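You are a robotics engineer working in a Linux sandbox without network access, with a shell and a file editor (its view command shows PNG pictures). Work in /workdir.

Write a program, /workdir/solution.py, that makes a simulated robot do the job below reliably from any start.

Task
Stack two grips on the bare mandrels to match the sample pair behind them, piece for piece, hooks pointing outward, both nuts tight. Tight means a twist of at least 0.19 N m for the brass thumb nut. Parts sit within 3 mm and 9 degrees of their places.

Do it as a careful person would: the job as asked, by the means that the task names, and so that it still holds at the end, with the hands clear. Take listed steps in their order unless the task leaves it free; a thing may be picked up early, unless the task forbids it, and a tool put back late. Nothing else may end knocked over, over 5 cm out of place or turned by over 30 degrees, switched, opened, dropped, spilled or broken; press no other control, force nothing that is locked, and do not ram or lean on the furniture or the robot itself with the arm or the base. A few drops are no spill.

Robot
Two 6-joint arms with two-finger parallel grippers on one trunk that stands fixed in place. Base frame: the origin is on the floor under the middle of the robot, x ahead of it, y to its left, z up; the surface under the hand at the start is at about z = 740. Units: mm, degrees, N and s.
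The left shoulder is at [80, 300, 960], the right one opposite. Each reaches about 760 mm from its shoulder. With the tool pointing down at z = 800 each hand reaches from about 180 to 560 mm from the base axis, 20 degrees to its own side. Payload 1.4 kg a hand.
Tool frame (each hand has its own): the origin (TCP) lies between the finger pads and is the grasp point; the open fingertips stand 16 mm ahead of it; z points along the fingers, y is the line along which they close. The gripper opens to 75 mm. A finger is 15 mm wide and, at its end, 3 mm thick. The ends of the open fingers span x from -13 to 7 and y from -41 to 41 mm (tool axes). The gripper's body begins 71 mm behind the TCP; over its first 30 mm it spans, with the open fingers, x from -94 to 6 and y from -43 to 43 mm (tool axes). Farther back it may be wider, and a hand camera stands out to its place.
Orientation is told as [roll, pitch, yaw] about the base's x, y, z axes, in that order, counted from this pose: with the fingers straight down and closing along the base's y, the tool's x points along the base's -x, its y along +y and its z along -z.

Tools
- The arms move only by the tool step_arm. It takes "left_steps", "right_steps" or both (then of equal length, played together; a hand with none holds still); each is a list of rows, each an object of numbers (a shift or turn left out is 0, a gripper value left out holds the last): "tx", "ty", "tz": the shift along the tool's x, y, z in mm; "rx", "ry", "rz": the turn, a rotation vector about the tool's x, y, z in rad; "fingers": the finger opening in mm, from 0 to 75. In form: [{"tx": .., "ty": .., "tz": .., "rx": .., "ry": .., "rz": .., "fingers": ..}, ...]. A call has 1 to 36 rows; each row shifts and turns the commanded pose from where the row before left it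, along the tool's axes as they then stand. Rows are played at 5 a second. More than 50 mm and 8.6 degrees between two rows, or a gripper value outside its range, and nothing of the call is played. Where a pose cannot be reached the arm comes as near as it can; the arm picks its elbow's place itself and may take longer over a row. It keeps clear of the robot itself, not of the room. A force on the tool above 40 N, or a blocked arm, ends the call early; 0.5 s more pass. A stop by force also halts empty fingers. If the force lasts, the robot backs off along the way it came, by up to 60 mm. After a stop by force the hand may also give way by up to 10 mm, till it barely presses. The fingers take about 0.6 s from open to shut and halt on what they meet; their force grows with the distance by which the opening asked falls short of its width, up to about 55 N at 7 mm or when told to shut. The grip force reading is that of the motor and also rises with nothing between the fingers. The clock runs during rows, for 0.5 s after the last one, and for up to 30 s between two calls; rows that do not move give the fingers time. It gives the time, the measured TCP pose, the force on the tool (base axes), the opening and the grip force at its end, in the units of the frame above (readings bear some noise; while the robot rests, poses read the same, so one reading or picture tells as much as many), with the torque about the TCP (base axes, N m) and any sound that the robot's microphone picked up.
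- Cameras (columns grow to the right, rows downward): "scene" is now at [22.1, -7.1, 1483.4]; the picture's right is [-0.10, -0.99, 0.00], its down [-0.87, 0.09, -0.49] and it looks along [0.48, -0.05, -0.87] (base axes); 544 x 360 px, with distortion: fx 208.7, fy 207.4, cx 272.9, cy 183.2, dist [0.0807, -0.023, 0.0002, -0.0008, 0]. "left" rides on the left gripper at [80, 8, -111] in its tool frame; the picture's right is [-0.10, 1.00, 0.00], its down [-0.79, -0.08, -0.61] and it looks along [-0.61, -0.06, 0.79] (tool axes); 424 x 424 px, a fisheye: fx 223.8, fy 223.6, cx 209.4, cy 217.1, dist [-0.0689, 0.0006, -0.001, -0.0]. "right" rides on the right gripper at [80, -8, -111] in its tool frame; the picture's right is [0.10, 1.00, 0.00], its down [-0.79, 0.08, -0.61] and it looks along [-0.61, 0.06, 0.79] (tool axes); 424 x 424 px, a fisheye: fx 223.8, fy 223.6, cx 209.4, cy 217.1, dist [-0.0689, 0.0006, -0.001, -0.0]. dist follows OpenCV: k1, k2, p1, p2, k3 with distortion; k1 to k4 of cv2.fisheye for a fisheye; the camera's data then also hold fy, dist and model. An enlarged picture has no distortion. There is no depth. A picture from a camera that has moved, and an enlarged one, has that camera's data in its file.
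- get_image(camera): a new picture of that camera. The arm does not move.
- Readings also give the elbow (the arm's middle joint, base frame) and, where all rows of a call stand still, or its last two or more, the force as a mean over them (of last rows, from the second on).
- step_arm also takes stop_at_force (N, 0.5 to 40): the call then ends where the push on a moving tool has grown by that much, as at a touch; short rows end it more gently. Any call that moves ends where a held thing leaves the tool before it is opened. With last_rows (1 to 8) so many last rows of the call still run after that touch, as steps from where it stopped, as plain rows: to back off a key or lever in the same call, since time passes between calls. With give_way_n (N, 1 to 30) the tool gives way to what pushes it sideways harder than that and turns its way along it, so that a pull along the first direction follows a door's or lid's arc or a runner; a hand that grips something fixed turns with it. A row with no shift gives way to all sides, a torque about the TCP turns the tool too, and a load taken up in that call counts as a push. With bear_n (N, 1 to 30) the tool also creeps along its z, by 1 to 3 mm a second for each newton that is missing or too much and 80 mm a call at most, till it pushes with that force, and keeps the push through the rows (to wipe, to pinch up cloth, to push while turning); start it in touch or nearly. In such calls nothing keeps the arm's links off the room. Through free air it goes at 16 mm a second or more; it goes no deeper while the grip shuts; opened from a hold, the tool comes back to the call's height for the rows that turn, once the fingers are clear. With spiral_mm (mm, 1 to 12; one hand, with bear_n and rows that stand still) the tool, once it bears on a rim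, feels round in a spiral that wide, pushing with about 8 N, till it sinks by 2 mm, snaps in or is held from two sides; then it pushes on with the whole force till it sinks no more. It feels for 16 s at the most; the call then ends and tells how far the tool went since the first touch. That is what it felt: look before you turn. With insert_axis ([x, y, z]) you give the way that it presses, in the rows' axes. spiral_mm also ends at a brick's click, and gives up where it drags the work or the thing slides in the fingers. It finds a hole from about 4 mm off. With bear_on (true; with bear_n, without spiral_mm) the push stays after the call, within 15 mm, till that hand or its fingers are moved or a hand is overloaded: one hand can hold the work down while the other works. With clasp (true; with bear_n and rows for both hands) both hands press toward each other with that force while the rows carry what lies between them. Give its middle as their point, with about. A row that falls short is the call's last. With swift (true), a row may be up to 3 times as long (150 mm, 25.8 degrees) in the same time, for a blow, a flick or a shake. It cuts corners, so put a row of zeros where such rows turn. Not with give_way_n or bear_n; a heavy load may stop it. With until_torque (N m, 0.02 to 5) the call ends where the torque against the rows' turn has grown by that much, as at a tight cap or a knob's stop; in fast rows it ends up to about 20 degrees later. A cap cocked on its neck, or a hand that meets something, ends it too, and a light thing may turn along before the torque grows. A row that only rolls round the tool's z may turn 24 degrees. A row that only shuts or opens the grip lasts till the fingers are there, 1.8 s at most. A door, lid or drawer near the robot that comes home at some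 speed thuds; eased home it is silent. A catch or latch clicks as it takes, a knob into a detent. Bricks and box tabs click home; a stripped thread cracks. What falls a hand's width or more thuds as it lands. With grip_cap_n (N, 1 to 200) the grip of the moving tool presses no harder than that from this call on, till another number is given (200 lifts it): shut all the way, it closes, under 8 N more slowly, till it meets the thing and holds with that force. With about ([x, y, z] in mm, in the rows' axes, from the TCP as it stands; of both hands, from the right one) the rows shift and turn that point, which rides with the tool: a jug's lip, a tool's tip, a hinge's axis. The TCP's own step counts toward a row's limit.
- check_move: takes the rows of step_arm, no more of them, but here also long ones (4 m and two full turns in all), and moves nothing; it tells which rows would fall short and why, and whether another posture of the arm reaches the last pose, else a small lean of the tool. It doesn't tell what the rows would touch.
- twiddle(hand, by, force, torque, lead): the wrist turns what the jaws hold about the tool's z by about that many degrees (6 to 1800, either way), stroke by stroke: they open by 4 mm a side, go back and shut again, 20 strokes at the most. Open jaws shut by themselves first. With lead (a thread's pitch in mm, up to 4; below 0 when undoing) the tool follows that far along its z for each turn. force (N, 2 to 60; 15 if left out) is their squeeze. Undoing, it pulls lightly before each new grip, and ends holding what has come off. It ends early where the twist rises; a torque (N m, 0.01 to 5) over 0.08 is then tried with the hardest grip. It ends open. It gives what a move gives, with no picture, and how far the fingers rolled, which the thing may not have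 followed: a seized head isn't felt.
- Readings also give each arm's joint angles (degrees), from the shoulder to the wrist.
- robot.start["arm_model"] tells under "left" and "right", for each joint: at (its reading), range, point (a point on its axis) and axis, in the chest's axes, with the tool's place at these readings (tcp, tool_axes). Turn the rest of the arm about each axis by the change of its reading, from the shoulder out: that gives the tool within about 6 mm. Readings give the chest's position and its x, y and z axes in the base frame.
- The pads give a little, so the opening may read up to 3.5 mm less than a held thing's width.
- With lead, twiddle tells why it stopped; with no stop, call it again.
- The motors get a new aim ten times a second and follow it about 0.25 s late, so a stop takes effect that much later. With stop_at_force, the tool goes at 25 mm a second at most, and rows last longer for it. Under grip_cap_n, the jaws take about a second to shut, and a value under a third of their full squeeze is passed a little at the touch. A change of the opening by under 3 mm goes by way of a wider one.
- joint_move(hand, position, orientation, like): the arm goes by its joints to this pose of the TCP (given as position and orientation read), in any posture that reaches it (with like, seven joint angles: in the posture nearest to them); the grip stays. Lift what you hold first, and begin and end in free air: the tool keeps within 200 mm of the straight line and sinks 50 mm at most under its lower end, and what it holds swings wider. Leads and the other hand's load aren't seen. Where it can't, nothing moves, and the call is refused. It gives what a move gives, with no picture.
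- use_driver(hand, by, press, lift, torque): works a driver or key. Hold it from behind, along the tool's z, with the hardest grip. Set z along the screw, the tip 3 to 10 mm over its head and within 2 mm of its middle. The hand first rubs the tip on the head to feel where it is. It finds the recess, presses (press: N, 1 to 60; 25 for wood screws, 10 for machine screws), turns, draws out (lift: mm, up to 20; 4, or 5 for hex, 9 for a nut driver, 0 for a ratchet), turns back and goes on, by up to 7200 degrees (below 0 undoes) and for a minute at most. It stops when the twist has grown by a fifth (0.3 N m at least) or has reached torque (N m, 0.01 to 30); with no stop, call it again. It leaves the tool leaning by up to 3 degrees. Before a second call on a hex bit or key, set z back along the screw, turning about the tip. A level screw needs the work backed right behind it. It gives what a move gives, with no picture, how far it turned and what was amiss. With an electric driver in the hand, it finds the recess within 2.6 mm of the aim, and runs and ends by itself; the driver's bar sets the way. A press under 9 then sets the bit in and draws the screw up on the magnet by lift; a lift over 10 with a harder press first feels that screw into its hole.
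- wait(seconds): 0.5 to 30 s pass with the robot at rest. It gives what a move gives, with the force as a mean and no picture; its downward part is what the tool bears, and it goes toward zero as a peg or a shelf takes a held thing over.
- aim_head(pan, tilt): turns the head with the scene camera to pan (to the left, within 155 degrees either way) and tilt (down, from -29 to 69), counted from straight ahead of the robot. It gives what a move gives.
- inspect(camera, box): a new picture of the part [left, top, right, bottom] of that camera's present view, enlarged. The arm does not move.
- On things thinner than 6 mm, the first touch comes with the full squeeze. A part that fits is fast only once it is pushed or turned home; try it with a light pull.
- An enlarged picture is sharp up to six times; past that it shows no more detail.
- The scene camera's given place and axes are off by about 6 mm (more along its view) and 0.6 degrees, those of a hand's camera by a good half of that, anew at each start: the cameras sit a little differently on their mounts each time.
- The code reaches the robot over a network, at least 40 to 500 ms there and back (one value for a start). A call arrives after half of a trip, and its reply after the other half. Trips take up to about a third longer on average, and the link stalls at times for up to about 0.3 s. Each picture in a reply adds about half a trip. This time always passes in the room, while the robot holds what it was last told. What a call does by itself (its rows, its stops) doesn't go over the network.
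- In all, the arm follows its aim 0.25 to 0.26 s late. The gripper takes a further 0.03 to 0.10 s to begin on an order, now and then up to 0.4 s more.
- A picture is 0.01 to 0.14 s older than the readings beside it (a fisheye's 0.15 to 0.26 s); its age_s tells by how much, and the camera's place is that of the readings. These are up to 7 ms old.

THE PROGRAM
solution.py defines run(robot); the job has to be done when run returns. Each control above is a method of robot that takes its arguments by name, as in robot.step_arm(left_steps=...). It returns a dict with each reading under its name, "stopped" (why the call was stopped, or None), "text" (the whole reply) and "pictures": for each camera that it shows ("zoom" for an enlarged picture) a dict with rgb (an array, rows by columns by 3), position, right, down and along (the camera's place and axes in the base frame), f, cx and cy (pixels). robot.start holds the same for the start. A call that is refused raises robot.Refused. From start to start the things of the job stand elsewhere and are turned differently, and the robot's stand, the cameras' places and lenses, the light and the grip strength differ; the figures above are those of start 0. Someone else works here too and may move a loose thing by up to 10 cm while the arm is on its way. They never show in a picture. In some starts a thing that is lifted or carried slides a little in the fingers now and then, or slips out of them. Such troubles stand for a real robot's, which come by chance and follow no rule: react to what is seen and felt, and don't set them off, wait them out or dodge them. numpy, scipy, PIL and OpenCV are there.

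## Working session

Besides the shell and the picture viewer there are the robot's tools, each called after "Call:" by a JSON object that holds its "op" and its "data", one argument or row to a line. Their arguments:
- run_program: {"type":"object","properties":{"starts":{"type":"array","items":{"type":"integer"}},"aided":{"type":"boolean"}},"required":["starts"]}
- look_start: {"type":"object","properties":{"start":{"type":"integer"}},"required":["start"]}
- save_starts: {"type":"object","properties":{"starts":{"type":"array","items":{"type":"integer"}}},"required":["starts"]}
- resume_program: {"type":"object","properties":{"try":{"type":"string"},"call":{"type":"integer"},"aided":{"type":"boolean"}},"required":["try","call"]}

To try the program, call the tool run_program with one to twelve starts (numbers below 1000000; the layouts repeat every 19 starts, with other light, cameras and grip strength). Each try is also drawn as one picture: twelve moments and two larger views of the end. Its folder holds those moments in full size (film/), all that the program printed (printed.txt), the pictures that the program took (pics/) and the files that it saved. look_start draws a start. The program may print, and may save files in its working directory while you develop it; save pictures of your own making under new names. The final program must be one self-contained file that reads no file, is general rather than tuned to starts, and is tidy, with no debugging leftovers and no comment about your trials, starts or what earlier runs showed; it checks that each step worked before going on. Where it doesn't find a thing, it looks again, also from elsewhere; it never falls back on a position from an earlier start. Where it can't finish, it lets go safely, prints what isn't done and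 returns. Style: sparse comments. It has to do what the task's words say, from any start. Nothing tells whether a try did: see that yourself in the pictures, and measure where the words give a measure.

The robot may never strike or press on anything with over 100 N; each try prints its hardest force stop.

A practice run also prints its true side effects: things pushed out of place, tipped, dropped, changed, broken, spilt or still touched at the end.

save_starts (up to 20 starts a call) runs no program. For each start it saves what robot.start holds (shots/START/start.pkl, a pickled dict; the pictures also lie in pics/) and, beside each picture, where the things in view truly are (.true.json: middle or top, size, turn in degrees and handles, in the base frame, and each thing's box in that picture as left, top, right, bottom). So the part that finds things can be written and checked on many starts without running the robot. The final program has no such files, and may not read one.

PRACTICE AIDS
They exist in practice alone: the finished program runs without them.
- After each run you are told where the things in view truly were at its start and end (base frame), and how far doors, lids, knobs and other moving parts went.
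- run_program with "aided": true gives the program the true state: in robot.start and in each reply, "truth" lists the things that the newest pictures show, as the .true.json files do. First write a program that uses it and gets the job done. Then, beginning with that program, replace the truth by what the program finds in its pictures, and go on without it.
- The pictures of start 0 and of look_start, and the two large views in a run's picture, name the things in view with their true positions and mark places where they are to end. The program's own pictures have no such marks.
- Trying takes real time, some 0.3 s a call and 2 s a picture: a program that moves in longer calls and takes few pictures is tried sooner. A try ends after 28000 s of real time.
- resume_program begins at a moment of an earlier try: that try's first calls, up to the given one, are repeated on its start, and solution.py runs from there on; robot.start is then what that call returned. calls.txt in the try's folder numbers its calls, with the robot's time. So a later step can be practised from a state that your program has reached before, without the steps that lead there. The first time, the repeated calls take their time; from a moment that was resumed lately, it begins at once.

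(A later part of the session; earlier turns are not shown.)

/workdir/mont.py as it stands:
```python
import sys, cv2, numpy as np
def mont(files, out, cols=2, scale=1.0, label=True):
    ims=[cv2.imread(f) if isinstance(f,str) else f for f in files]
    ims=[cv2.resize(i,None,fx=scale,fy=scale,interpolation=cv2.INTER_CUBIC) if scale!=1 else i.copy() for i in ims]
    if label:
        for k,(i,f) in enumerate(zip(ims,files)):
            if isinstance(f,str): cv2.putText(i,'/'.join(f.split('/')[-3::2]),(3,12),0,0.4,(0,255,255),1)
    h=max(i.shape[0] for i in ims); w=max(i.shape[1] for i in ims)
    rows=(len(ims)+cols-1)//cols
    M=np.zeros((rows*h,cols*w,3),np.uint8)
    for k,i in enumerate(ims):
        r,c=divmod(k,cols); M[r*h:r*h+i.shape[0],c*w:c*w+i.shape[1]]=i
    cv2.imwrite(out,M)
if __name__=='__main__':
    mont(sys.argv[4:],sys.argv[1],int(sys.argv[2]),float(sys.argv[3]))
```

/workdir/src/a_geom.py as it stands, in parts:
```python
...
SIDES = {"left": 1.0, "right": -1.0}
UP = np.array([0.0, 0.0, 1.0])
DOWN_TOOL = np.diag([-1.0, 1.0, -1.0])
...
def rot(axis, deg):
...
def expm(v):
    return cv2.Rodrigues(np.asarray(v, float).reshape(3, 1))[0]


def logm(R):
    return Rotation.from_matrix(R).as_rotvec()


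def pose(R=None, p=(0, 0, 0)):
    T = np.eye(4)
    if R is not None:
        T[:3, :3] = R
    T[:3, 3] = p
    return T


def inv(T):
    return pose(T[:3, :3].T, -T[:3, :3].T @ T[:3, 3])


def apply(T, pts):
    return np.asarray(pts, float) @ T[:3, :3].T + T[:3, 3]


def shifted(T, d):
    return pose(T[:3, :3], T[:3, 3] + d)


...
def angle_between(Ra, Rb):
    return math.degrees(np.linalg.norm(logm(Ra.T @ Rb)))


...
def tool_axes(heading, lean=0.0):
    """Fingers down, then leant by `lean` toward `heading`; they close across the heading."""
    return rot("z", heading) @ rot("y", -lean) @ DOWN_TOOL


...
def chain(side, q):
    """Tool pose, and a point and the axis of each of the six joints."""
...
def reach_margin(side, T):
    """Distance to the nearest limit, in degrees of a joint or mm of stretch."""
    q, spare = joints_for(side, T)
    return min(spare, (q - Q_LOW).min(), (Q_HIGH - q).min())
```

View /workdir/v/a.png

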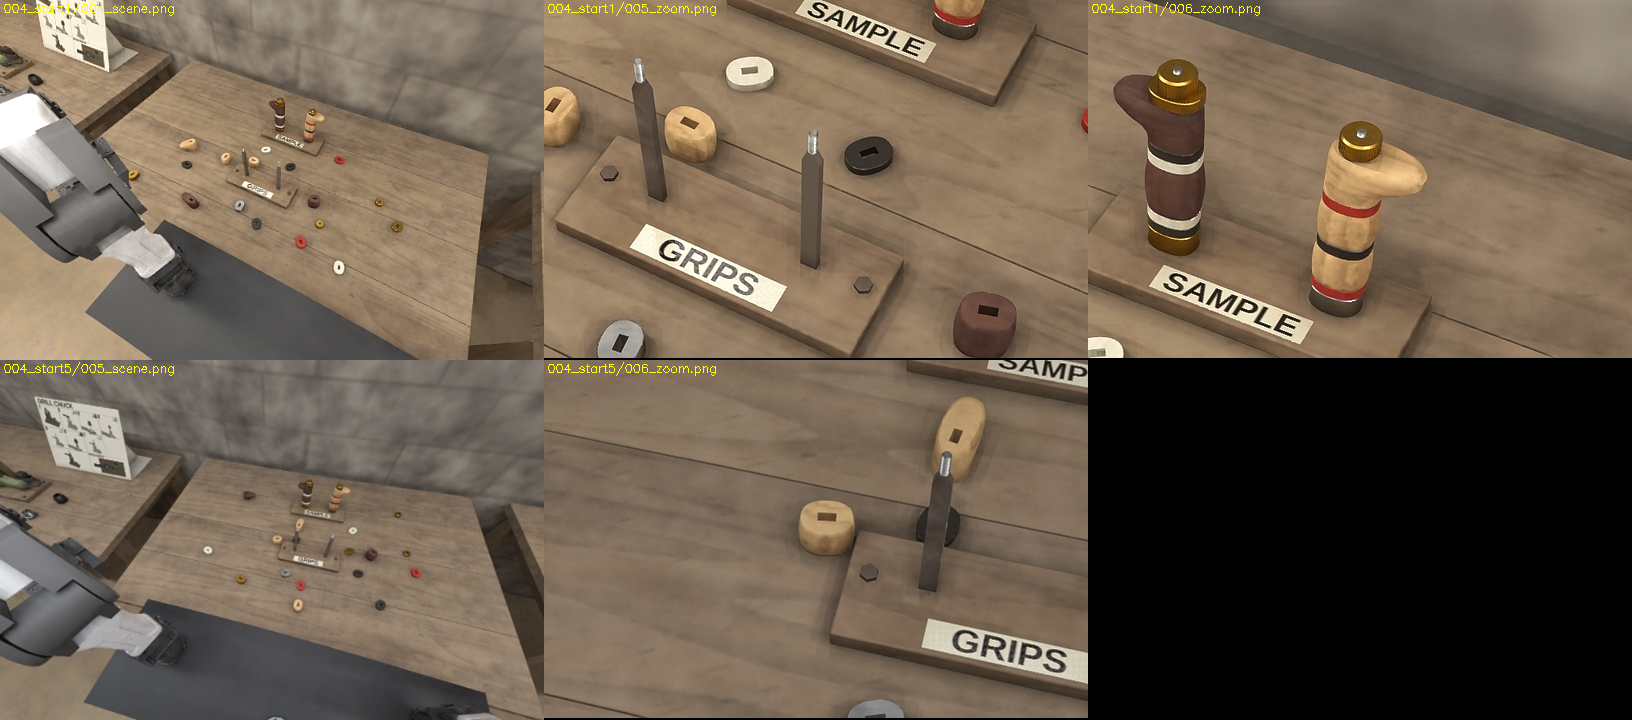

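```bash
cd /workdir; cat runs/004_start5/calls.txt; cat > src/x_base.py <<'EOF'
import pickle
np.set_printoptions(precision=1,suppress=True,linewidth=200)
def rpy(T):
    return [float(a) for a in Rotation.from_matrix(T[:3,:3]@DOWN_TOOL).as_euler("xyz",degrees=True)]
def meas(r,h):
    o=r[h+'_orientation']
    return pose(rot('z',o[2])@rot('y',o[1])@rot('x',o[0])@DOWN_TOOL,r[h+'_position'])
def row(A,B,f=None):
    D=inv(A)@B; w=logm(D[:3,:3])
    d=dict(zip(('tx','ty','tz','rx','ry','rz'),map(float,list(D[:3,3])+list(w))))
    if f is not None: d['fingers']=f
    return d
def line(A,B,step=30,deg=7):
    n=int(max(1,math.ceil(np.linalg.norm(B[:3,3]-A[:3,3])/step),math.ceil(angle_between(A[:3,:3],B[:3,:3])/deg)))
    w=logm(A[:3,:3].T@B[:3,:3])
    return [pose(A[:3,:3]@expm(w*k/n),A[:3,3]+(B[:3,3]-A[:3,3])*k/n) for k in range(1,n+1)]
class XA:
    def __init__(s,robot,h): s.robot=robot; s.h=h; s.cmd=meas(robot.start,h); s.r=robot.start
    def jm(s,T):
        s.r=s.robot.joint_move(hand=s.h,position=T[:3,3].tolist(),orientation=rpy(T)); s.cmd=T; return s.r
    def go(s,T,f=None,step=30,still=0,**kw):
        P=[s.cmd]+line(s.cmd,T,step)+[T]*still
        rows=[row(a,b,f) for a,b in zip(P,P[1:])]
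        for k in range(0,len(rows),36):
            s.r=s.robot.step_arm(**{s.h+'_steps':rows[k:k+36]},**kw)
        s.cmd=T; return s.r
    def err(s):
        M=meas(s.r,s.h); return M[:3,3]-s.cmd[:3,3], np.degrees(logm(M[:3,:3]@s.cmd[:3,:3].T))
    def show(s,tag=''):
        e=s.err(); print(tag,'t',s.r['t'],'cmd',s.cmd[:3,3],'err',e[0],e[1],'F',s.r[s.h+'_wrist_force'],'w',s.r[s.h+'_grip_width'],s.r[s.h+'_gripper_force'],s.r['stopped'])
    def park(s):
        g=SIDES[s.h]; a=g*70
        s.jm(pose(tool_axes(a,10),(60+230*math.cos(math.radians(a)),g*300+230*math.sin(math.radians(a)),960)))
EOF
cat > src/x_cal.py <<'EOF'
def run(robot):
    log=[]
    L,R=XA(robot,'left'),XA(robot,'right')
    L.park(); R.park()
    rng=np.random.default_rng(1)
    A=R
    A.jm(pose(tool_axes(0,10),(330,-250,960))); A.show('jm')
    for k in range(3):
        A.go(A.cmd); A.show('still')
    A.go(pose(tool_axes(40,20),(430,-120,950))); A.show('go')
    for ax in range(3):
        for d in (1,1,1,1,-1,-1,-1,-1):
            A.go(shifted(A.cmd,np.eye(3)[ax]*d)); A.show('ax%d %d'%(ax,d))
    n=0
    while n<30:
        p=np.array([rng.uniform(250,560),rng.uniform(-450,0),rng.uniform(860,960)])
        if p[1]>-220 and p[0]>330 and p[2]<945: continue
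        T=pose(tool_axes(rng.uniform(-40,120),rng.uniform(-10,35)),p)
        if reach_margin('right',T)<5: continue
        path=line(A.cmd,T)
        if any(reach_margin('right',X)<2 or (X[1,3]>-220 and X[0,3]>330 and X[2,3]<945) for X in path): continue
        A.go(T,still=1); A.show('p%d'%n); n+=1
        r=robot.get_image(camera='right')
        log.append(dict(cmd=T,r=A.r,pic=r['pictures']['right'],truth=r['truth']))
    pickle.dump(log,open('log.pkl','wb'))
EOF
cat src/a_geom.py src/x_base.py src/x_cal.py > solution.py
```

```text
1 2.2 s joint_move
2 3.7 s joint_move
3 5.0 s aim_head
4 5.3 s get_image
5 5.8 s inspect
6 6.3 s inspect
```

Call:
{"op": "run_program", "data": {
  "starts": [0],
  "aided": true
}}

```text
start 0: the program ran to its end; ended at 122 s after 91 calls; force stops 0; side effects: none; picture: runs/005_start0/film.png
truly, at the start (base frame, mm): brass ferrule middle [578.0, 14.0, 748.0], turned 123.0 degrees; black horn ring middle [673.0, -214.0, 744.0], turned -156.0 degrees; white bone ring middle [550.0, -107.0, 744.0], turned 37.0 degrees; dark grip block middle [399.0, -75.0, 760.0], turned 84.0 degrees; white bone ring middle [345.0, -464.0, 744.0], turned 78.0 degrees; black horn ring middle [292.0, 237.0, 744.0], turned -147.0 degrees; dark hooked pommel middle [396.0, 93.0, 756.0], turned -99.0 degrees; brass end ring middle [334.0, -386.0, 744.0], turned -64.0 degrees; steel ferrule middle [450.0, 367.0, 748.0], turned -29.0 degrees; red resin ring middle [566.0, -250.0, 744.0], turned 12.0 degrees; pale grip block middle [557.0, 262.0, 754.0], turned -148.0 degrees; black horn ring middle [429.0, -176.0, 744.0], turned 177.0 degrees; pale grip block middle [355.0, -4.0, 754.0], turned 156.0 degrees; red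 resin ring middle [308.0, -294.0, 744.0], turned 115.0 degrees; pale hooked pommel middle [560.0, 380.0, 756.0], turned 64.0 degrees; brass thumb nut middle [438.0, -340.0, 746.0], turned 30.0 degrees
truly, at the end (base frame, mm): brass ferrule middle [578.0, 14.0, 748.0], turned 123.0 degrees; black horn ring middle [673.0, -214.0, 744.0], turned -156.0 degrees; white bone ring middle [550.0, -107.0, 744.0], turned 37.0 degrees; dark grip block middle [399.0, -75.0, 760.0], turned 84.0 degrees; white bone ring middle [345.0, -464.0, 744.0], turned 78.0 degrees; black horn ring middle [292.0, 237.0, 744.0], turned -147.0 degrees; dark hooked pommel middle [396.0, 93.0, 756.0], turned -99.0 degrees; brass end ring middle [334.0, -386.0, 744.0], turned -64.0 degrees; steel ferrule middle [450.0, 367.0, 748.0], turned -29.0 degrees; red resin ring middle [566.0, -250.0, 744.0], turned 12.0 degrees; pale grip block middle [557.0, 262.0, 754.0], turned -148.0 degrees; black horn ring middle [429.0, -176.0, 744.0], turned 177.0 degrees; pale grip block middle [355.0, -4.0, 754.0], turned 156.0 degrees; red resin ring middle [308.0, -294.0, 744.0], turned 115.0 degrees; pale hooked pommel middle [560.0, 380.0, 756.0], turned 64.0 degrees; brass thumb nut middle [438.0, -340.0, 746.0], turned 30.0 degrees
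-0.2 -0.4  0.3] [ 0.3 -0.2  0.3] F [-1.1, -0.7, -0.5] w 75.0 0.1 None
p8 t 55.4 cmd [ 257.6 -146.9  951.9] err [ 0.4 -1.1  0.5] [-0.2  0.1 -0.5] F [-1.3, -0.9, -0.8] w 75.0 0.1 None
p9 t 59.3 cmd [ 454.7 -339.5  936.9] err [-0.8  0.9  1.4] [ 0.3 -0.1  0.3] F [-2.3, 0.8, -2.1] w 75.0 0.1 None
p10 t 61.6 cmd [ 464.3 -369.6  899.6] err [ 0.3 -0.8  1.9] [-0.1 -0.1  0.3] F [-8.7, 2.7, -3.0] w 75.0 0.1 None
p11 t 64.5 cmd [ 380.6 -402.3  923.3] err [-0.4 -0.1  0.3] [ 0.3  0.4 -0.3] F [1.6, -0.8, 0.0] w 75.0 0.0 None
p12 t 66.7 cmd [ 452.7 -255.9  946.7] err [-0.8 -2.2  2.5] [-0.2 -0.2 -0.6] F [-0.9, 0.0, -0.6] w 75.0 0.0 None
p13 t 68.8 cmd [ 366.6 -260.6  926.5] err [ 0.3 -0.8  0.7] [ 0.3  0.4 -0.1] F [5.9, 0.2, 0.9] w 75.0 0.0 None
p14 t 71.2 cmd [ 389.  -284.5  871. ] err [1.2 0.8 2.7] [ 0.3 -0.4  0.2] F [-2.8, -0.4, 0.8] w 75.0 0.0 None
p15 t 73.2 cmd [ 273.9 -230.2  881.3] err [ 2.1 -0.1  1.3] [0.2 0.3 0.1] F [1.5, 0.2, -0.1] w 75.0 0.1 None
p16 t 77.6 cmd [ 549.1 -269.3  889.5] err [1.4 0.3 2. ] [ 0.3 -0.4 -0.3] F [0.9, 0.2, 0.3] w 75.0 0.1 None
p17 t 81.5 cmd [ 477.4 -365.5  899.2] err [-0.8  1.  -0.8] [0.4 0.5 0.3] F [3.0, -0.6, 0.6] w 75.0 0.0 None
p18 t 84.4 cmd [ 448.9 -278.6  898.1] err [ 0.3 -0.8  2.1] [ 0.4 -0.4 -0.7] F [-3.0, 0.2, -0.7] w 75.0 0.0 None
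p19 t 87.3 cmd [ 481.9 -250.7  880.9] err [-1.3 -1.3 -2. ] [ 0.2  0.6 -0.6] F [1.3, 0.8, 0.4] w 75.0 0.0 None
p20 t 92.5 cmd [ 445.4 -286.8  936.1] err [ 0.1  1.  -1.4] [0.1 0.6 0.1] F [0.8, -0.5, 0.2] w 75.0 0.0 None
p21 t 94.5 cmd [ 365.3 -235.3  872.8] err [ 0.7 -1.4  1.1] [-0.2  0.2 -0.5] F [1.7, 0.2, -0.5] w 75.0 0.1 None
p22 t 97.6 cmd [ 439.6 -434.7  878.7] err [-0.6 -0.3  2.5] [-0.2 -0.  -0.2] F [-1.9, 1.0, 0.1] w 75.0 0.1 None
p23 t 101.7 cmd [ 472.4 -325.7  873.4] err [ 0.9 -1.2  2.6] [ 0.3 -0.5  0. ] F [1.5, -0.3, 0.6] w 75.0 0.0 None
p24 t 107.0 cmd [ 309.5 -208.4  905.1] err [ 1.1 -0.   1.4] [-0.1  0.2 -0.5] F [0.9, -0.9, -0.1] w 75.0 0.0 None
p25 t 111.2 cmd [ 435.9 -332.8  886.4] err [0.7 1.5 3.1] [ 0.3 -0.4  0. ] F [-5.2, 0.3, -0.9] w 75.0 0.0 None
p26 t 113.5 cmd [ 260.6 -256.7  928.5] err [1.6 0.4 1.1] [ 0.1  0.1 -0. ] F [1.3, -0.4, 0.2] w 75.0 0.0 None
p27 t 115.7 cmd [ 256.1 -413.2  881.6] err [-2.4  0.3  2.5] [-0.2  0.4 -0.1] F [-0.5, 0.9, 0.5] w 75.0 0.0 None
p28 t 118.7 cmd [ 524.2 -307.5  862.1] err [0.1 0.8 3.8] [ 0.2 -0.4 -0.3] F [-9.1, -2.0, -1.4] w 75.0 0.1 None
p29 t 121.7 cmd [ 369.9 -297.4  947.4] err [ 1.8 -0.6  0.9] [-0.  -0.1  0.4] F [1.4, 1.0, 1.0] w 75.0 0.1 None
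```

```bash
cd /workdir; cat runs/005_start0/printed.txt
```

```text
jm t 5.4 cmd [ 330. -250.  960.] err [ 0.6  0.9 -0.1] [ 0.5 -0.3  0.2] F [-4.7, -1.7, -1.8] w 75.0 0.0 None
still t 6.2 cmd [ 330. -250.  960.] err [0.7 0.6 0. ] [ 0.4 -0.4  0.1] F [-1.4, -0.9, -0.6] w 75.0 0.0 None
still t 7.0 cmd [ 330. -250.  960.] err [0.7 0.6 0. ] [ 0.4 -0.4  0.1] F [-1.2, -0.7, -0.6] w 75.0 0.0 None
still t 7.8 cmd [ 330. -250.  960.] err [0.7 0.6 0. ] [ 0.4 -0.4  0.1] F [-1.1, -1.5, -0.9] w 75.0 0.0 None
go t 9.7 cmd [ 430. -120.  950.] err [-1.5 -2.9  1. ] [-0.1  0.  -0.6] F [-0.5, 0.3, -1.8] w 75.0 0.0 None
ax0 1 t 10.5 cmd [ 431. -120.  950.] err [-1.6 -2.1  0.7] [-0.1 -0.1 -0.6] F [-1.3, -0.5, 2.0] w 75.0 0.1 None
ax0 1 t 11.4 cmd [ 432. -120.  950.] err [-1.8 -1.2  0.6] [-0.1 -0.1 -0.5] F [-1.1, -0.1, -1.1] w 75.0 0.0 None
ax0 1 t 12.2 cmd [ 433. -120.  950.] err [-1.4 -1.2  0.9] [-0.1 -0.2 -0.5] F [-0.4, -0.2, 0.5] w 75.0 0.0 None
ax0 1 t 12.9 cmd [ 434. -120.  950.] err [-1.2 -1.4  1.1] [-0.  -0.3 -0.5] F [-3.7, -1.1, -1.2] w 75.0 0.1 None
ax0 -1 t 13.8 cmd [ 433. -120.  950.] err [-0.7 -0.9  1.1] [-0.1 -0.3 -0.4] F [-0.7, 0.0, -0.7] w 75.0 0.0 None
ax0 -1 t 14.6 cmd [ 432. -120.  950.] err [ 0.1 -0.5  1.1] [-0.1 -0.3 -0.4] F [0.5, 0.7, 0.2] w 75.0 0.3 None
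ax0 -1 t 15.4 cmd [ 431. -120.  950.] err [ 1.1 -0.5  1. ] [-0.  -0.3 -0.4] F [0.5, 0.2, 0.3] w 75.0 0.0 None
ax0 -1 t 16.2 cmd [ 430. -120.  950.] err [ 0.7 -1.6 -0.5] [-0.2 -0.  -0.4] F [4.5, 2.7, 1.9] w 75.0 0.2 None
ax1 1 t 17.0 cmd [ 430. -119.  950.] err [ 0.6 -1.4 -0.7] [-0.2 -0.  -0.3] F [0.5, 0.2, 0.9] w 75.0 0.1 None
ax1 1 t 17.8 cmd [ 430. -118.  950.] err [ 0.4 -2.  -0.7] [-0.2 -0.  -0.3] F [0.1, -0.4, -0.2] w 75.0 0.0 None
ax1 1 t 18.6 cmd [ 430. -117.  950.] err [-0.4 -1.9 -0.7] [-0.1  0.  -0.1] F [-1.6, 0.5, -0.2] w 75.0 0.1 None
ax1 1 t 19.4 cmd [ 430. -116.  950.] err [-0.7 -1.7 -0.4] [-0.1  0.  -0.1] F [-0.8, -0.4, -0.9] w 75.0 0.1 None
ax1 -1 t 20.2 cmd [ 430. -117.  950.] err [ 0.  -1.8 -0.5] [-0.1  0.  -0.2] F [-4.2, -1.0, -0.1] w 75.0 0.0 None
ax1 -1 t 21.0 cmd [ 430. -118.  950.] err [-0.1 -0.8 -0.5] [-0.1  0.  -0.2] F [0.2, -0.1, 0.2] w 75.0 0.0 None
ax1 -1 t 21.8 cmd [ 430. -119.  950.] err [-0.1 -0.1 -0.4] [-0.1  0.  -0.2] F [1.4, 1.2, 0.7] w 75.0 0.1 None
ax1 -1 t 22.6 cmd [ 430. -120.  950.] err [-0.4 -0.1 -1.4] [-0.2  0.1 -0.3] F [1.8, 0.6, 1.5] w 75.0 0.1 None
ax2 1 t 23.4 cmd [ 430. -120.  951.] err [-0.3 -0.3 -2.5] [-0.2  0.1 -0.3] F [-0.6, 0.7, -0.6] w 75.0 0.1 None
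ax2 1 t 24.2 cmd [ 430. -120.  952.] err [-0.3 -0.4 -3.3] [-0.2  0.1 -0.3] F [-1.9, -0.7, -0.2] w 75.0 0.0 None
ax2 1 t 25.1 cmd [ 430. -120.  953.] err [-0.5 -0.2 -4. ] [-0.2  0.1 -0.3] F [-0.6, -0.2, -1.7] w 75.0 0.1 None
ax2 1 t 25.9 cmd [ 430. -120.  954.] err [ 0.3 -0.2 -3.3] [-0.2  0.1 -0.3] F [-6.3, -1.9, -3.4] w 75.0 0.1 None
ax2 -1 t 26.6 cmd [ 430. -120.  953.] err [ 0.3  0.2 -2.1] [-0.1  0.  -0.3] F [-0.2, 0.7, 0.0] w 75.0 0.1 None
ax2 -1 t 27.4 cmd [ 430. -120.  952.] err [ 0.3  0.2 -1.1] [-0.1  0.  -0.3] F [1.0, 1.5, -0.7] w 75.0 0.0 None
ax2 -1 t 28.2 cmd [ 430. -120.  951.] err [ 0.2  0.2 -0.6] [-0.1  0.  -0.3] F [0.1, 0.8, 0.5] w 75.0 0.0 None
ax2 -1 t 29.1 cmd [ 430. -120.  950.] err [-0.3  0.  -0.5] [-0.1  0.  -0.3] F [4.9, 2.6, 1.9] w 75.0 0.0 None
p0 t 32.1 cmd [ 420.4 -437.6  935.4] err [0.9 1.5 0.5] [ 0.1 -0.5 -0.1] F [-0.8, 0.6, -0.7] w 75.0 0.1 None
p1 t 35.1 cmd [ 494.4 -313.6  905.3] err [-1.  -0.7  1.3] [ 0.3 -0.1 -0.1] F [-1.4, -0.3, 0.2] w 75.0 0.0 None
p2 t 37.4 cmd [ 313.1 -332.   935. ] err [1.9 0.1 0.6] [-0.2  0.  -0. ] F [0.5, 1.3, 0.3] w 75.0 0.1 None
p3 t 40.2 cmd [ 285.9 -169.4  937.7] err [ 1.  -1.1  0.3] [-0.2  0.4 -0.6] F [-0.1, -1.6, 0.2] w 75.0 0.0 None
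p4 t 43.9 cmd [ 262.3 -212.1  905.9] err [-0.5  0.4  0.1] [ 0.2 -0.   0.7] F [-1.3, 0.4, 0.4] w 75.0 0.1 None
p5 t 45.9 cmd [309.4 -88.9 879.1] err [-1.6 -1.   0.9] [-0.1  0.5  0. ] F [1.6, 1.2, 0.1] w 75.0 0.0 None
p6 t 49.9 cmd [ 335.  -446.8  924.6] err [-0.8  1.8  0.2] [ 0.2 -0.2 -0.1] F [-1.7, 1.3, -1.4] w 75.0 0.0 None
p7 t 52.4 cmd [ 296.7 -233.   949.5] err [-0.2 -0.4  0.3] [ 0.3 -0.2  0.3] F [-1.1, -0.7, -0.5] w 75.0 0.1 None
p8 t 55.4 cmd [ 257.6 -146.9  951.9] err [ 0.4 -1.1  0.5] [-0.2  0.1 -0.5] F [-1.3, -0.9, -0.8] w 75.0 0.1 None
p9 t 59.3 cmd [ 454.7 -339.5  936.9] err [-0.8  0.9  1.4] [ 0.3 -0.1  0.3] F [-2.3, 0.8, -2.1] w 75.0 0.1 None
p10 t 61.6 cmd [ 464.3 -369.6  899.6] err [ 0.3 -0.8  1.9] [-0.1 -0.1  0.3] F [-8.7, 2.7, -3.0] w 75.0 0.1 None
p11 t 64.5 cmd [ 380.6 -402.3  923.3] err [-0.4 -0.1  0.3] [ 0.3  0.4 -0.3] F [1.6, -0.8, 0.0] w 75.0 0.0 None
p12 t 66.7 cmd [ 452.7 -255.9  946.7] err [-0.8 -2.2  2.5] [-0.2 -0.2 -0.6] F [-0.9, 0.0, -0.6] w 75.0 0.0 None
p13 t 68.8 cmd [ 366.6 -260.6  926.5] err [ 0.3 -0.8  0.7] [ 0.3  0.4 -0.1] F [5.9, 0.2, 0.9] w 75.0 0.0 None
p14 t 71.2 cmd [ 389.  -284.5  871. ] err [1.2 0.8 2.7] [ 0.3 -0.4  0.2] F [-2.8, -0.4, 0.8] w 75.0 0.0 None
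p15 t 73.2 cmd [ 273.9 -230.2  881.3] err [ 2.1 -0.1  1.3] [0.2 0.3 0.1] F [1.5, 0.2, -0.1] w 75.0 0.1 None
p16 t 77.6 cmd [ 549.1 -269.3  889.5] err [1.4 0.3 2. ] [ 0.3 -0.4 -0.3] F [0.9, 0.2, 0.3] w 75.0 0.1 None
p17 t 81.5 cmd [ 477.4 -365.5  899.2] err [-0.8  1.  -0.8] [0.4 0.5 0.3] F [3.0, -0.6, 0.6] w 75.0 0.0 None
p18 t 84.4 cmd [ 448.9 -278.6  898.1] err [ 0.3 -0.8  2.1] [ 0.4 -0.4 -0.7] F [-3.0, 0.2, -0.7] w 75.0 0.0 None
p19 t 87.3 cmd [ 481.9 -250.7  880.9] err [-1.3 -1.3 -2. ] [ 0.2  0.6 -0.6] F [1.3, 0.8, 0.4] w 75.0 0.0 None
p20 t 92.5 cmd [ 445.4 -286.8  936.1] err [ 0.1  1.  -1.4] [0.1 0.6 0.1] F [0.8, -0.5, 0.2] w 75.0 0.0 None
p21 t 94.5 cmd [ 365.3 -235.3  872.8] err [ 0.7 -1.4  1.1] [-0.2  0.2 -0.5] F [1.7, 0.2, -0.5] w 75.0 0.1 None
p22 t 97.6 cmd [ 439.6 -434.7  878.7] err [-0.6 -0.3  2.5] [-0.2 -0.  -0.2] F [-1.9, 1.0, 0.1] w 75.0 0.1 None
p23 t 101.7 cmd [ 472.4 -325.7  873.4] err [ 0.9 -1.2  2.6] [ 0.3 -0.5  0. ] F [1.5, -0.3, 0.6] w 75.0 0.0 None
p24 t 107.0 cmd [ 309.5 -208.4  905.1] err [ 1.1 -0.   1.4] [-0.1  0.2 -0.5] F [0.9, -0.9, -0.1] w 75.0 0.0 None
p25 t 111.2 cmd [ 435.9 -332.8  886.4] err [0.7 1.5 3.1] [ 0.3 -0.4  0. ] F [-5.2, 0.3, -0.9] w 75.0 0.0 None
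p26 t 113.5 cmd [ 260.6 -256.7  928.5] err [1.6 0.4 1.1] [ 0.1  0.1 -0. ] F [1.3, -0.4, 0.2] w 75.0 0.0 None
p27 t 115.7 cmd [ 256.1 -413.2  881.6] err [-2.4  0.3  2.5] [-0.2  0.4 -0.1] F [-0.5, 0.9, 0.5] w 75.0 0.0 None
p28 t 118.7 cmd [ 524.2 -307.5  862.1] err [0.1 0.8 3.8] [ 0.2 -0.4 -0.3] F [-9.1, -2.0, -1.4] w 75.0 0.1 None
p29 t 121.7 cmd [ 369.9 -297.4  947.4] err [ 1.8 -0.6  0.9] [-0.  -0.1  0.4] F [1.4, 1.0, 1.0] w 75.0 0.1 None
```

```bash
cd /workdir; cat > k2.py <<'EOF'
exec(open('src/a_geom.py').read()); exec(open('src/x_base.py').read())
import sys
np.set_printoptions(precision=2,suppress=True,linewidth=200)
log=pickle.load(open(sys.argv[1],'rb'))
def campose(p): return pose(np.array([p['right'],p['down'],p['along']]).T,p['position'])
def proj(p,C,X):
    d=apply(inv(C),X); r=np.hypot(d[:,0],d[:,1]); th=np.arctan2(r,d[:,2]); k=p['dist']
    td=th*(1+k[0]*th**2+k[1]*th**4+k[2]*th**6+k[3]*th**8)
    return np.c_[p['cx']+p['f']*td*d[:,0]/r,p['cy']+p['fy']*td*d[:,1]/r]
def pts(t):
    a,b,h=np.array(t['size'])/2; u=np.linspace(0,2*np.pi,48)
    P=np.concatenate([np.c_[a*np.cos(u),b*np.sin(u),0*u+z] for z in (-h,h)])
    return P@rot('z',t['yaw']).T+t['centre']
out=[]
for e in log:
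    p=e['pic']; C=campose(p); M=meas(e['r'],'right')
    th=[t for t in e['truth'] if 'box' in t and 'pommel' not in t['name'] and min(t['box'])>5 and max(t['box'])<420]
    def Cx(x): return pose(expm(x[:3]/100)@M[:3,:3],M[:3,3]+x[3:])@inv(M)@C
    def res(x):
        r=[]
        for t in th:
            u=proj(p,Cx(x),pts(t)); b=np.r_[u.min(0),u.max(0)]-t['box']; r+=[(b[0]+b[2])/2,(b[1]+b[3])/2]
        return np.array(r)
    if len(th)<4: continue
    s=optimize.least_squares(res,np.zeros(6),loss='soft_l1')
    q=np.delete(e['r']['right_joint angles'],2)
    print(len(th),q.round(0),'rot tool',M[:3,:3].T@np.degrees(s.x[:3]/100),'pos',s.x[3:],'rms %.2f'%np.sqrt(np.mean(s.fun**2)))
    out.append((q,M,C,th,p))
def fit(model,n):
    def res(x):
        r=[]
        for q,M,C,th,p in out:
            Ct=model(x,q,M)@inv(M)@C@pose(expm(x[-6:-3]/100),x[-3:])
            for t in th:
                u=proj(p,Ct,pts(t)); b=np.r_[u.min(0),u.max(0)]-t['box']; r+=[(b[0]+b[2])/2,(b[1]+b[3])/2]
        return np.r_[r,x[-6:]*[.5,.5,.5,.2,.2,.2],x[:-6]*0.02]
    s=optimize.least_squares(res,np.zeros(n+6),loss='soft_l1'); print(s.x,np.sqrt(np.mean(s.fun**2)),np.median(abs(s.fun)))
fit(lambda x,q,M: chain('right',q+x[:6])[0],6)
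def grav(q):
    T,P,A=chain('right',q)
    c=[(P[1]+P[2])/2,(P[2]+P[3])/2,P[3],P[4],(P[4]*.6+T[:3,3]*.4)]; m=[1.2,1.0,.4,.4,.8]
    return np.array([sum(m[k]*np.cross(c[k]-P[j],-UP*9.81e-3)@A[j] for k in range(max(j-1,0),5)) for j in range(6)])
fit(lambda x,q,M: chain('right',q+x[:6]+x[6:12]*grav(q))[0],12)
EOF
python3 k2.py runs/005_start0/log.pkl;  python3 mont.py v/a.png 4 1 $(ls runs/005_start0/pics/0*_right.png | sed -n '2,9p')
```

```text
[0. 0. 0. 0. 0. 0. 0. 0. 0. 0. 0. 0.] 0.0 0.0
[0. 0. 0. 0. 0. 0. 0. 0. 0. 0. 0. 0. 0. 0. 0. 0. 0. 0.] 0.0 0.0
```

View /workdir/v/a.png

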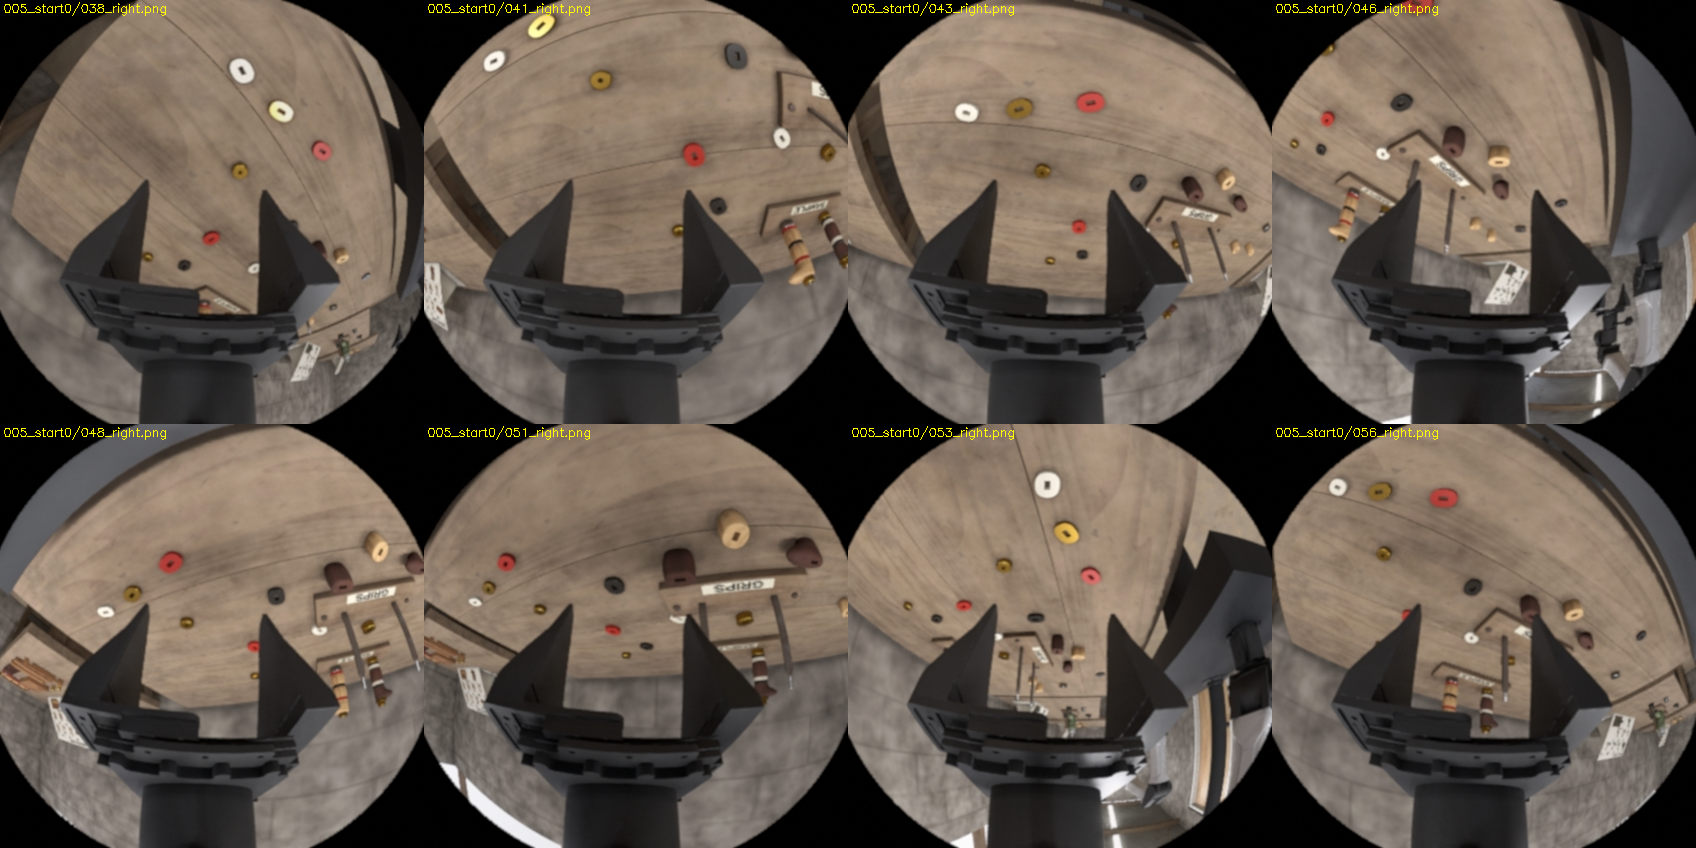

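```bash
cd /workdir; python3 -c "
import pickle
log=pickle.load(open('runs/005_start0/log.pkl','rb'))
print(len(log)); print(log[0]['truth'][:4]); print(log[0]['pic'].keys())
"; ls runs/005_start0/pics | head; sed -n 30,45p runs/005_start0/calls.txt
```

```text
30
[{'name': 'brass ferrule', 'centre': [578.0, 14.0, 748.0], 'size': [36.0, 28.0, 16.0], 'yaw': 123.0, 'tilt': 0, 'foot_top_z': [740.0, 756.0]}, {'name': 'black horn ring', 'centre': [673.0, -214.0, 744.0], 'size': [36.0, 28.0, 8.0], 'yaw': -156.0, 'tilt': 0, 'foot_top_z': [740.0, 748.0]}, {'name': 'white bone ring', 'centre': [550.0, -107.0, 744.0], 'size': [36.0, 28.0, 8.0], 'yaw': 37.0, 'tilt': 0, 'foot_top_z': [740.0, 748.0]}, {'name': 'dark grip block', 'centre': [399.0, -75.0, 760.0], 'size': [40.0, 32.0, 40.0], 'yaw': 84.0, 'tilt': 0, 'foot_top_z': [740.0, 780.0]}]
dict_keys(['position', 'right', 'down', 'along', 'f', 'cx', 'cy', 'fy', 'dist', 'model', 'age_s', 'rgb'])
000_left.json
000_left.png
000_right.json
000_right.png
000_scene.json
000_scene.png
038_right.json
038_right.png
041_right.json
041_right.png
30 28.2 s step_arm
31 29.1 s step_arm
32 32.1 s step_arm
33 32.2 s get_image
34 35.1 s step_arm
35 35.2 s get_image
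36 37.4 s step_arm
37 37.5 s get_image
38 40.2 s step_arm
39 40.3 s get_image
40 43.9 s step_arm
41 44.0 s get_image
42 45.9 s step_arm
43 46.0 s get_image
44 49.9 s step_arm
45 49.9 s get_image
```

```bash
cd /workdir; cat > src/b_cam.py <<'EOF'


# ----------------------------------------------------------------- cameras

class Lens:
    def __init__(self, pic):
        self.fx, self.fy = pic["f"], pic.get("fy", pic["f"])
        self.cx, self.cy = pic["cx"], pic["cy"]
        self.model, self.k = pic.get("model"), pic.get("dist")
        self.h, self.w = pic["rgb"].shape[:2]

    def project(self, d):
        """Pixels of points given in the camera's own frame."""
        d = np.asarray(d, float)
        k = self.k
        if self.model == "fisheye":
            r = np.hypot(d[..., 0], d[..., 1]) + 1e-9
            t = np.arctan2(r, d[..., 2])
            g = t * (1 + k[0] * t ** 2 + k[1] * t ** 4 + k[2] * t ** 6 + k[3] * t ** 8) / r
            x, y = d[..., 0] * g, d[..., 1] * g
        else:
            z = np.maximum(d[..., 2], 1e-3)
            x, y = d[..., 0] / z, d[..., 1] / z
            if self.model == "radial":
                r2 = np.minimum(x * x + y * y, 3.0)
                g = 1 + k[0] * r2 + k[1] * r2 ** 2 + k[4] * r2 ** 3
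                x, y = (x * g + 2 * k[2] * x * y + k[3] * (r2 + 2 * x * x),
                        y * g + 2 * k[3] * x * y + k[2] * (r2 + 2 * y * y))
        return np.stack([self.cx + self.fx * x, self.cy + self.fy * y], -1)

    def holds(self, uv, border=0.0):
        return ((uv[..., 0] >= border) & (uv[..., 0] <= self.w - 1 - border)
                & (uv[..., 1] >= border) & (uv[..., 1] <= self.h - 1 - border))


def camera_pose(pic):
    u, _, vt = np.linalg.svd(np.array([pic["right"], pic["down"], pic["along"]]).T)
    return pose(u @ vt, pic["position"])
EOF
cat > src/x_close.py <<'EOF'
def run(robot):
    log=[]
    AR={h:XA(robot,h) for h in SIDES}
    lens={h:Lens(robot.start['pictures'][h]) for h in SIDES}
    mount={h:inv(meas(robot.start,h))@camera_pose(robot.start['pictures'][h]) for h in SIDES}
    truth=robot.start['truth']
    for A in AR.values(): A.park()
    def zoom(h,X,rad,tag):
        A=AR[h]; C=meas(A.r,h)@mount[h]; d=apply(inv(C),X); c=lens[h].project(d); w=max(rad/np.linalg.norm(d)*224,20)
        r=robot.inspect(camera=h,box=[int(c[0]-w),int(c[1]-w),int(c[0]+w),int(c[1]+w)])
        log.append(dict(tag=tag,h=h,r=A.r,pic=r['pictures']['zoom'],X=X))
    def over(h,T):
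        A=AR[h]
        up=shifted(A.cmd,[0,0,max(0,900-A.cmd[2,3])])
        A.go(up); A.go(shifted(T,[0,0,max(0,900-T[2,3])])); A.go(T,still=1)
    for h,items in (('right',[(308,-294),(345,-464),(334,-386),(438,-340),(429,-176)]),('left',[(450,367),(557,262),(560,380)])):
        for xy in items:
            t=min(truth,key=lambda t:np.hypot(t['centre'][0]-xy[0],t['centre'][1]-xy[1])); X=np.array(t['centre'])
            hd=math.degrees(math.atan2(X[1]-300*SIDES[h],X[0]-60))
            for lean,off,z in ((0 if xy[0]<400 else 10,70,795),(35,-25,X[2]+32)):
                T=pose(tool_axes(hd,lean),[X[0]+off*math.cos(math.radians(hd)),X[1]+off*math.sin(math.radians(hd)),z])
                if reach_margin(h,T)<1: 
                    T=pose(tool_axes(hd,20),[X[0]+30*math.cos(math.radians(hd)),X[1]+30*math.sin(math.radians(hd)),800])
                A=AR[h]
                if lean<35: over(h,T)
                else: A.go(T,still=1)
                zoom(h,X,45,t['name'])
        if h=='right':
            X=np.array([470,-55,880.])
            for hd,lean in ((20,35),(90,20)):
                T=pose(tool_axes(hd,lean),X+[0,0,45]); over(h,T)
                r=robot.get_image(camera=h); log.append(dict(tag='full',h=h,r=AR[h].r,pic=r['pictures'][h]))
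                zoom(h,X,40,'tip'); zoom(h,X+[0,0,-60],100,'plate')
        A.go(shifted(A.cmd,[-60,0,max(0,930-A.cmd[2,3])])); A.park()
    pickle.dump(log,open('log.pkl','wb'))
EOF
cat src/a_geom.py src/b_cam.py src/x_base.py src/x_close.py > solution.py
```

```text
(no output)
```

Call:
{"op": "run_program", "data": {
  "starts": [0],
  "aided": true
}}

```text
start 0: the program crashed; ended at 31 s after 24 calls; force stops 0; side effects: none; picture: runs/006_start0/film.png
truly, at the start (base frame, mm): brass ferrule middle [578.0, 14.0, 748.0], turned 123.0 degrees; black horn ring middle [673.0, -214.0, 744.0], turned -156.0 degrees; white bone ring middle [550.0, -107.0, 744.0], turned 37.0 degrees; dark grip block middle [399.0, -75.0, 760.0], turned 84.0 degrees; white bone ring middle [345.0, -464.0, 744.0], turned 78.0 degrees; black horn ring middle [292.0, 237.0, 744.0], turned -147.0 degrees; dark hooked pommel middle [396.0, 93.0, 756.0], turned -99.0 degrees; brass end ring middle [334.0, -386.0, 744.0], turned -64.0 degrees; steel ferrule middle [450.0, 367.0, 748.0], turned -29.0 degrees; red resin ring middle [566.0, -250.0, 744.0], turned 12.0 degrees; pale grip block middle [557.0, 262.0, 754.0], turned -148.0 degrees; black horn ring middle [429.0, -176.0, 744.0], turned 177.0 degrees; pale grip block middle [355.0, -4.0, 754.0], turned 156.0 degrees; red resin ring middle [308.0, -294.0, 744.0], turned 115.0 degrees; pale hooked pommel middle [560.0, 380.0, 756.0], turned 64.0 degrees; brass thumb nut middle [438.0, -340.0, 746.0], turned 30.0 degrees
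truly, at the end (base frame, mm): brass ferrule middle [578.0, 14.0, 748.0], turned 123.0 degrees; black horn ring middle [673.0, -214.0, 744.0], turned -156.0 degrees; white bone ring middle [550.0, -107.0, 744.0], turned 37.0 degrees; dark grip block middle [399.0, -75.0, 760.0], turned 84.0 degrees; white bone ring middle [345.0, -464.0, 744.0], turned 78.0 degrees; black horn ring middle [292.0, 237.0, 744.0], turned -147.0 degrees; dark hooked pommel middle [396.0, 93.0, 756.0], turned -99.0 degrees; brass end ring middle [334.0, -386.0, 744.0], turned -64.0 degrees; steel ferrule middle [450.0, 367.0, 748.0], turned -29.0 degrees; red resin ring middle [566.0, -250.0, 744.0], turned 12.0 degrees; pale grip block middle [557.0, 262.0, 754.0], turned -148.0 degrees; black horn ring middle [429.0, -176.0, 744.0], turned 177.0 degrees; pale grip block middle [355.0, -4.0, 754.0], turned 156.0 degrees; red resin ring middle [308.0, -294.0, 744.0], turned 115.0 degrees; pale hooked pommel middle [560.0, 380.0, 756.0], turned 64.0 degrees; brass thumb nut middle [438.0, -340.0, 746.0], turned 30.0 degrees
Traceback (most recent call last):
  File "solution.py", line 226, in run
    zoom(h,X,45,t['name'])
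    ~~~~^^^^^^^^^^^^^^^^^^
  File "solution.py", line 209, in zoom
    r=robot.inspect(camera=h,box=[int(c[0]-w),int(c[1]-w),int(c[0]+w),int(c[1]+w)])
Refused: -18 is not a number from 0 to 424
```

```bash
cd /workdir; python3 mont.py v/a.png 6 0.75 $(ls runs/006_start0/pics/0*.png | sed -n '4,40p')
```

```text
(no output)
```

View /workdir/v/a.png

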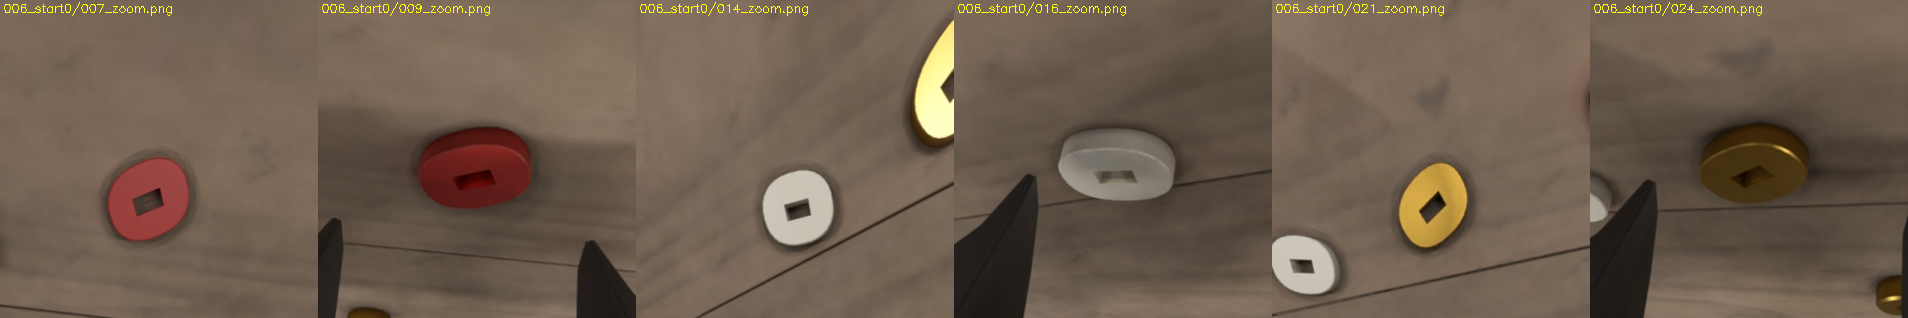

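```bash
cd /workdir; python3 - <<'EOF'
s=open('src/x_close.py').read()
s=s.replace("r=robot.inspect(camera=h,box=[int(c[0]-w)","c=np.clip(c,w+1,423-w)\n        r=robot.inspect(camera=h,box=[int(c[0]-w)")
s=s.replace("[(308,-294),(345,-464),(334,-386),(438,-340),(429,-176)]","[(308,-294),(438,-340),(429,-176),(399,-75)]").replace("[(450,367),(557,262),(560,380)]","[(450,367),(557,262),(560,380),(396,93)]")
s=s.replace("(0 if xy[0]<400 else 10,70,795)","(0 if xy[0]<440 else 10,45,max(785,X[2]*2-740+30))").replace("zoom(h,X,45,t['name'])","zoom(h,X,36 if 'pommel' not in t['name'] else 45,t['name'])")
s=s.replace("            hd=math.degrees(math.atan2(X[1]-300*SIDES[h],X[0]-60))","            hd=math.degrees(math.atan2(X[1]-300*SIDES[h],X[0]-60))\n            if xy[0] in (396,399): hd=0; X=X")
s=s.replace("((0 if xy[0]<440 else 10,45,max(785,X[2]*2-740+30)),(35,-25,X[2]+32))","((0 if xy[0]<440 else 10,45,max(785,X[2]*2-740+30)),(35,-25,X[2]*2-740+25)) if xy[0] not in (396,399) else ((0,-20,X[2]*2-740+35),(35,-45,X[2]*2-740+25))")
open('src/x_close.py','w').write(s)
EOF
cat src/a_geom.py src/b_cam.py src/x_base.py src/x_close.py > solution.py
```

```text
(no output)
```

Call:
{"op": "run_program", "data": {
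  "starts": [0],
  "aided": true
}}

```text
start 0: the program ran to its end; ended at 78 s after 66 calls; force stops 0; side effects: none; picture: runs/007_start0/film.png
truly, at the start (base frame, mm): brass ferrule middle [578.0, 14.0, 748.0], turned 123.0 degrees; black horn ring middle [673.0, -214.0, 744.0], turned -156.0 degrees; white bone ring middle [550.0, -107.0, 744.0], turned 37.0 degrees; dark grip block middle [399.0, -75.0, 760.0], turned 84.0 degrees; white bone ring middle [345.0, -464.0, 744.0], turned 78.0 degrees; black horn ring middle [292.0, 237.0, 744.0], turned -147.0 degrees; dark hooked pommel middle [396.0, 93.0, 756.0], turned -99.0 degrees; brass end ring middle [334.0, -386.0, 744.0], turned -64.0 degrees; steel ferrule middle [450.0, 367.0, 748.0], turned -29.0 degrees; red resin ring middle [566.0, -250.0, 744.0], turned 12.0 degrees; pale grip block middle [557.0, 262.0, 754.0], turned -148.0 degrees; black horn ring middle [429.0, -176.0, 744.0], turned 177.0 degrees; pale grip block middle [355.0, -4.0, 754.0], turned 156.0 degrees; red resin ring middle [308.0, -294.0, 744.0], turned 115.0 degrees; pale hooked pommel middle [560.0, 380.0, 756.0], turned 64.0 degrees; brass thumb nut middle [438.0, -340.0, 746.0], turned 30.0 degrees
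truly, at the end (base frame, mm): brass ferrule middle [578.0, 14.0, 748.0], turned 123.0 degrees; black horn ring middle [673.0, -214.0, 744.0], turned -156.0 degrees; white bone ring middle [550.0, -107.0, 744.0], turned 37.0 degrees; dark grip block middle [399.0, -75.0, 760.0], turned 84.0 degrees; white bone ring middle [345.0, -464.0, 744.0], turned 78.0 degrees; black horn ring middle [292.0, 237.0, 744.0], turned -147.0 degrees; dark hooked pommel middle [396.0, 93.0, 756.0], turned -99.0 degrees; brass end ring middle [334.0, -386.0, 744.0], turned -64.0 degrees; steel ferrule middle [450.0, 367.0, 748.0], turned -29.0 degrees; red resin ring middle [566.0, -250.0, 744.0], turned 12.0 degrees; pale grip block middle [557.0, 262.0, 754.0], turned -148.0 degrees; black horn ring middle [429.0, -176.0, 744.0], turned 177.0 degrees; pale grip block middle [355.0, -4.0, 754.0], turned 156.0 degrees; red resin ring middle [308.0, -294.0, 744.0], turned 115.0 degrees; pale hooked pommel middle [560.0, 380.0, 756.0], turned 64.0 degrees; brass thumb nut middle [438.0, -340.0, 746.0], turned 30.0 degrees
```

```bash
cd /workdir; python3 mont.py v/a.png 6 0.75 $(ls runs/007_start0/pics/0*.png | sed -n '4,40p')
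```

```text
(no output)
```

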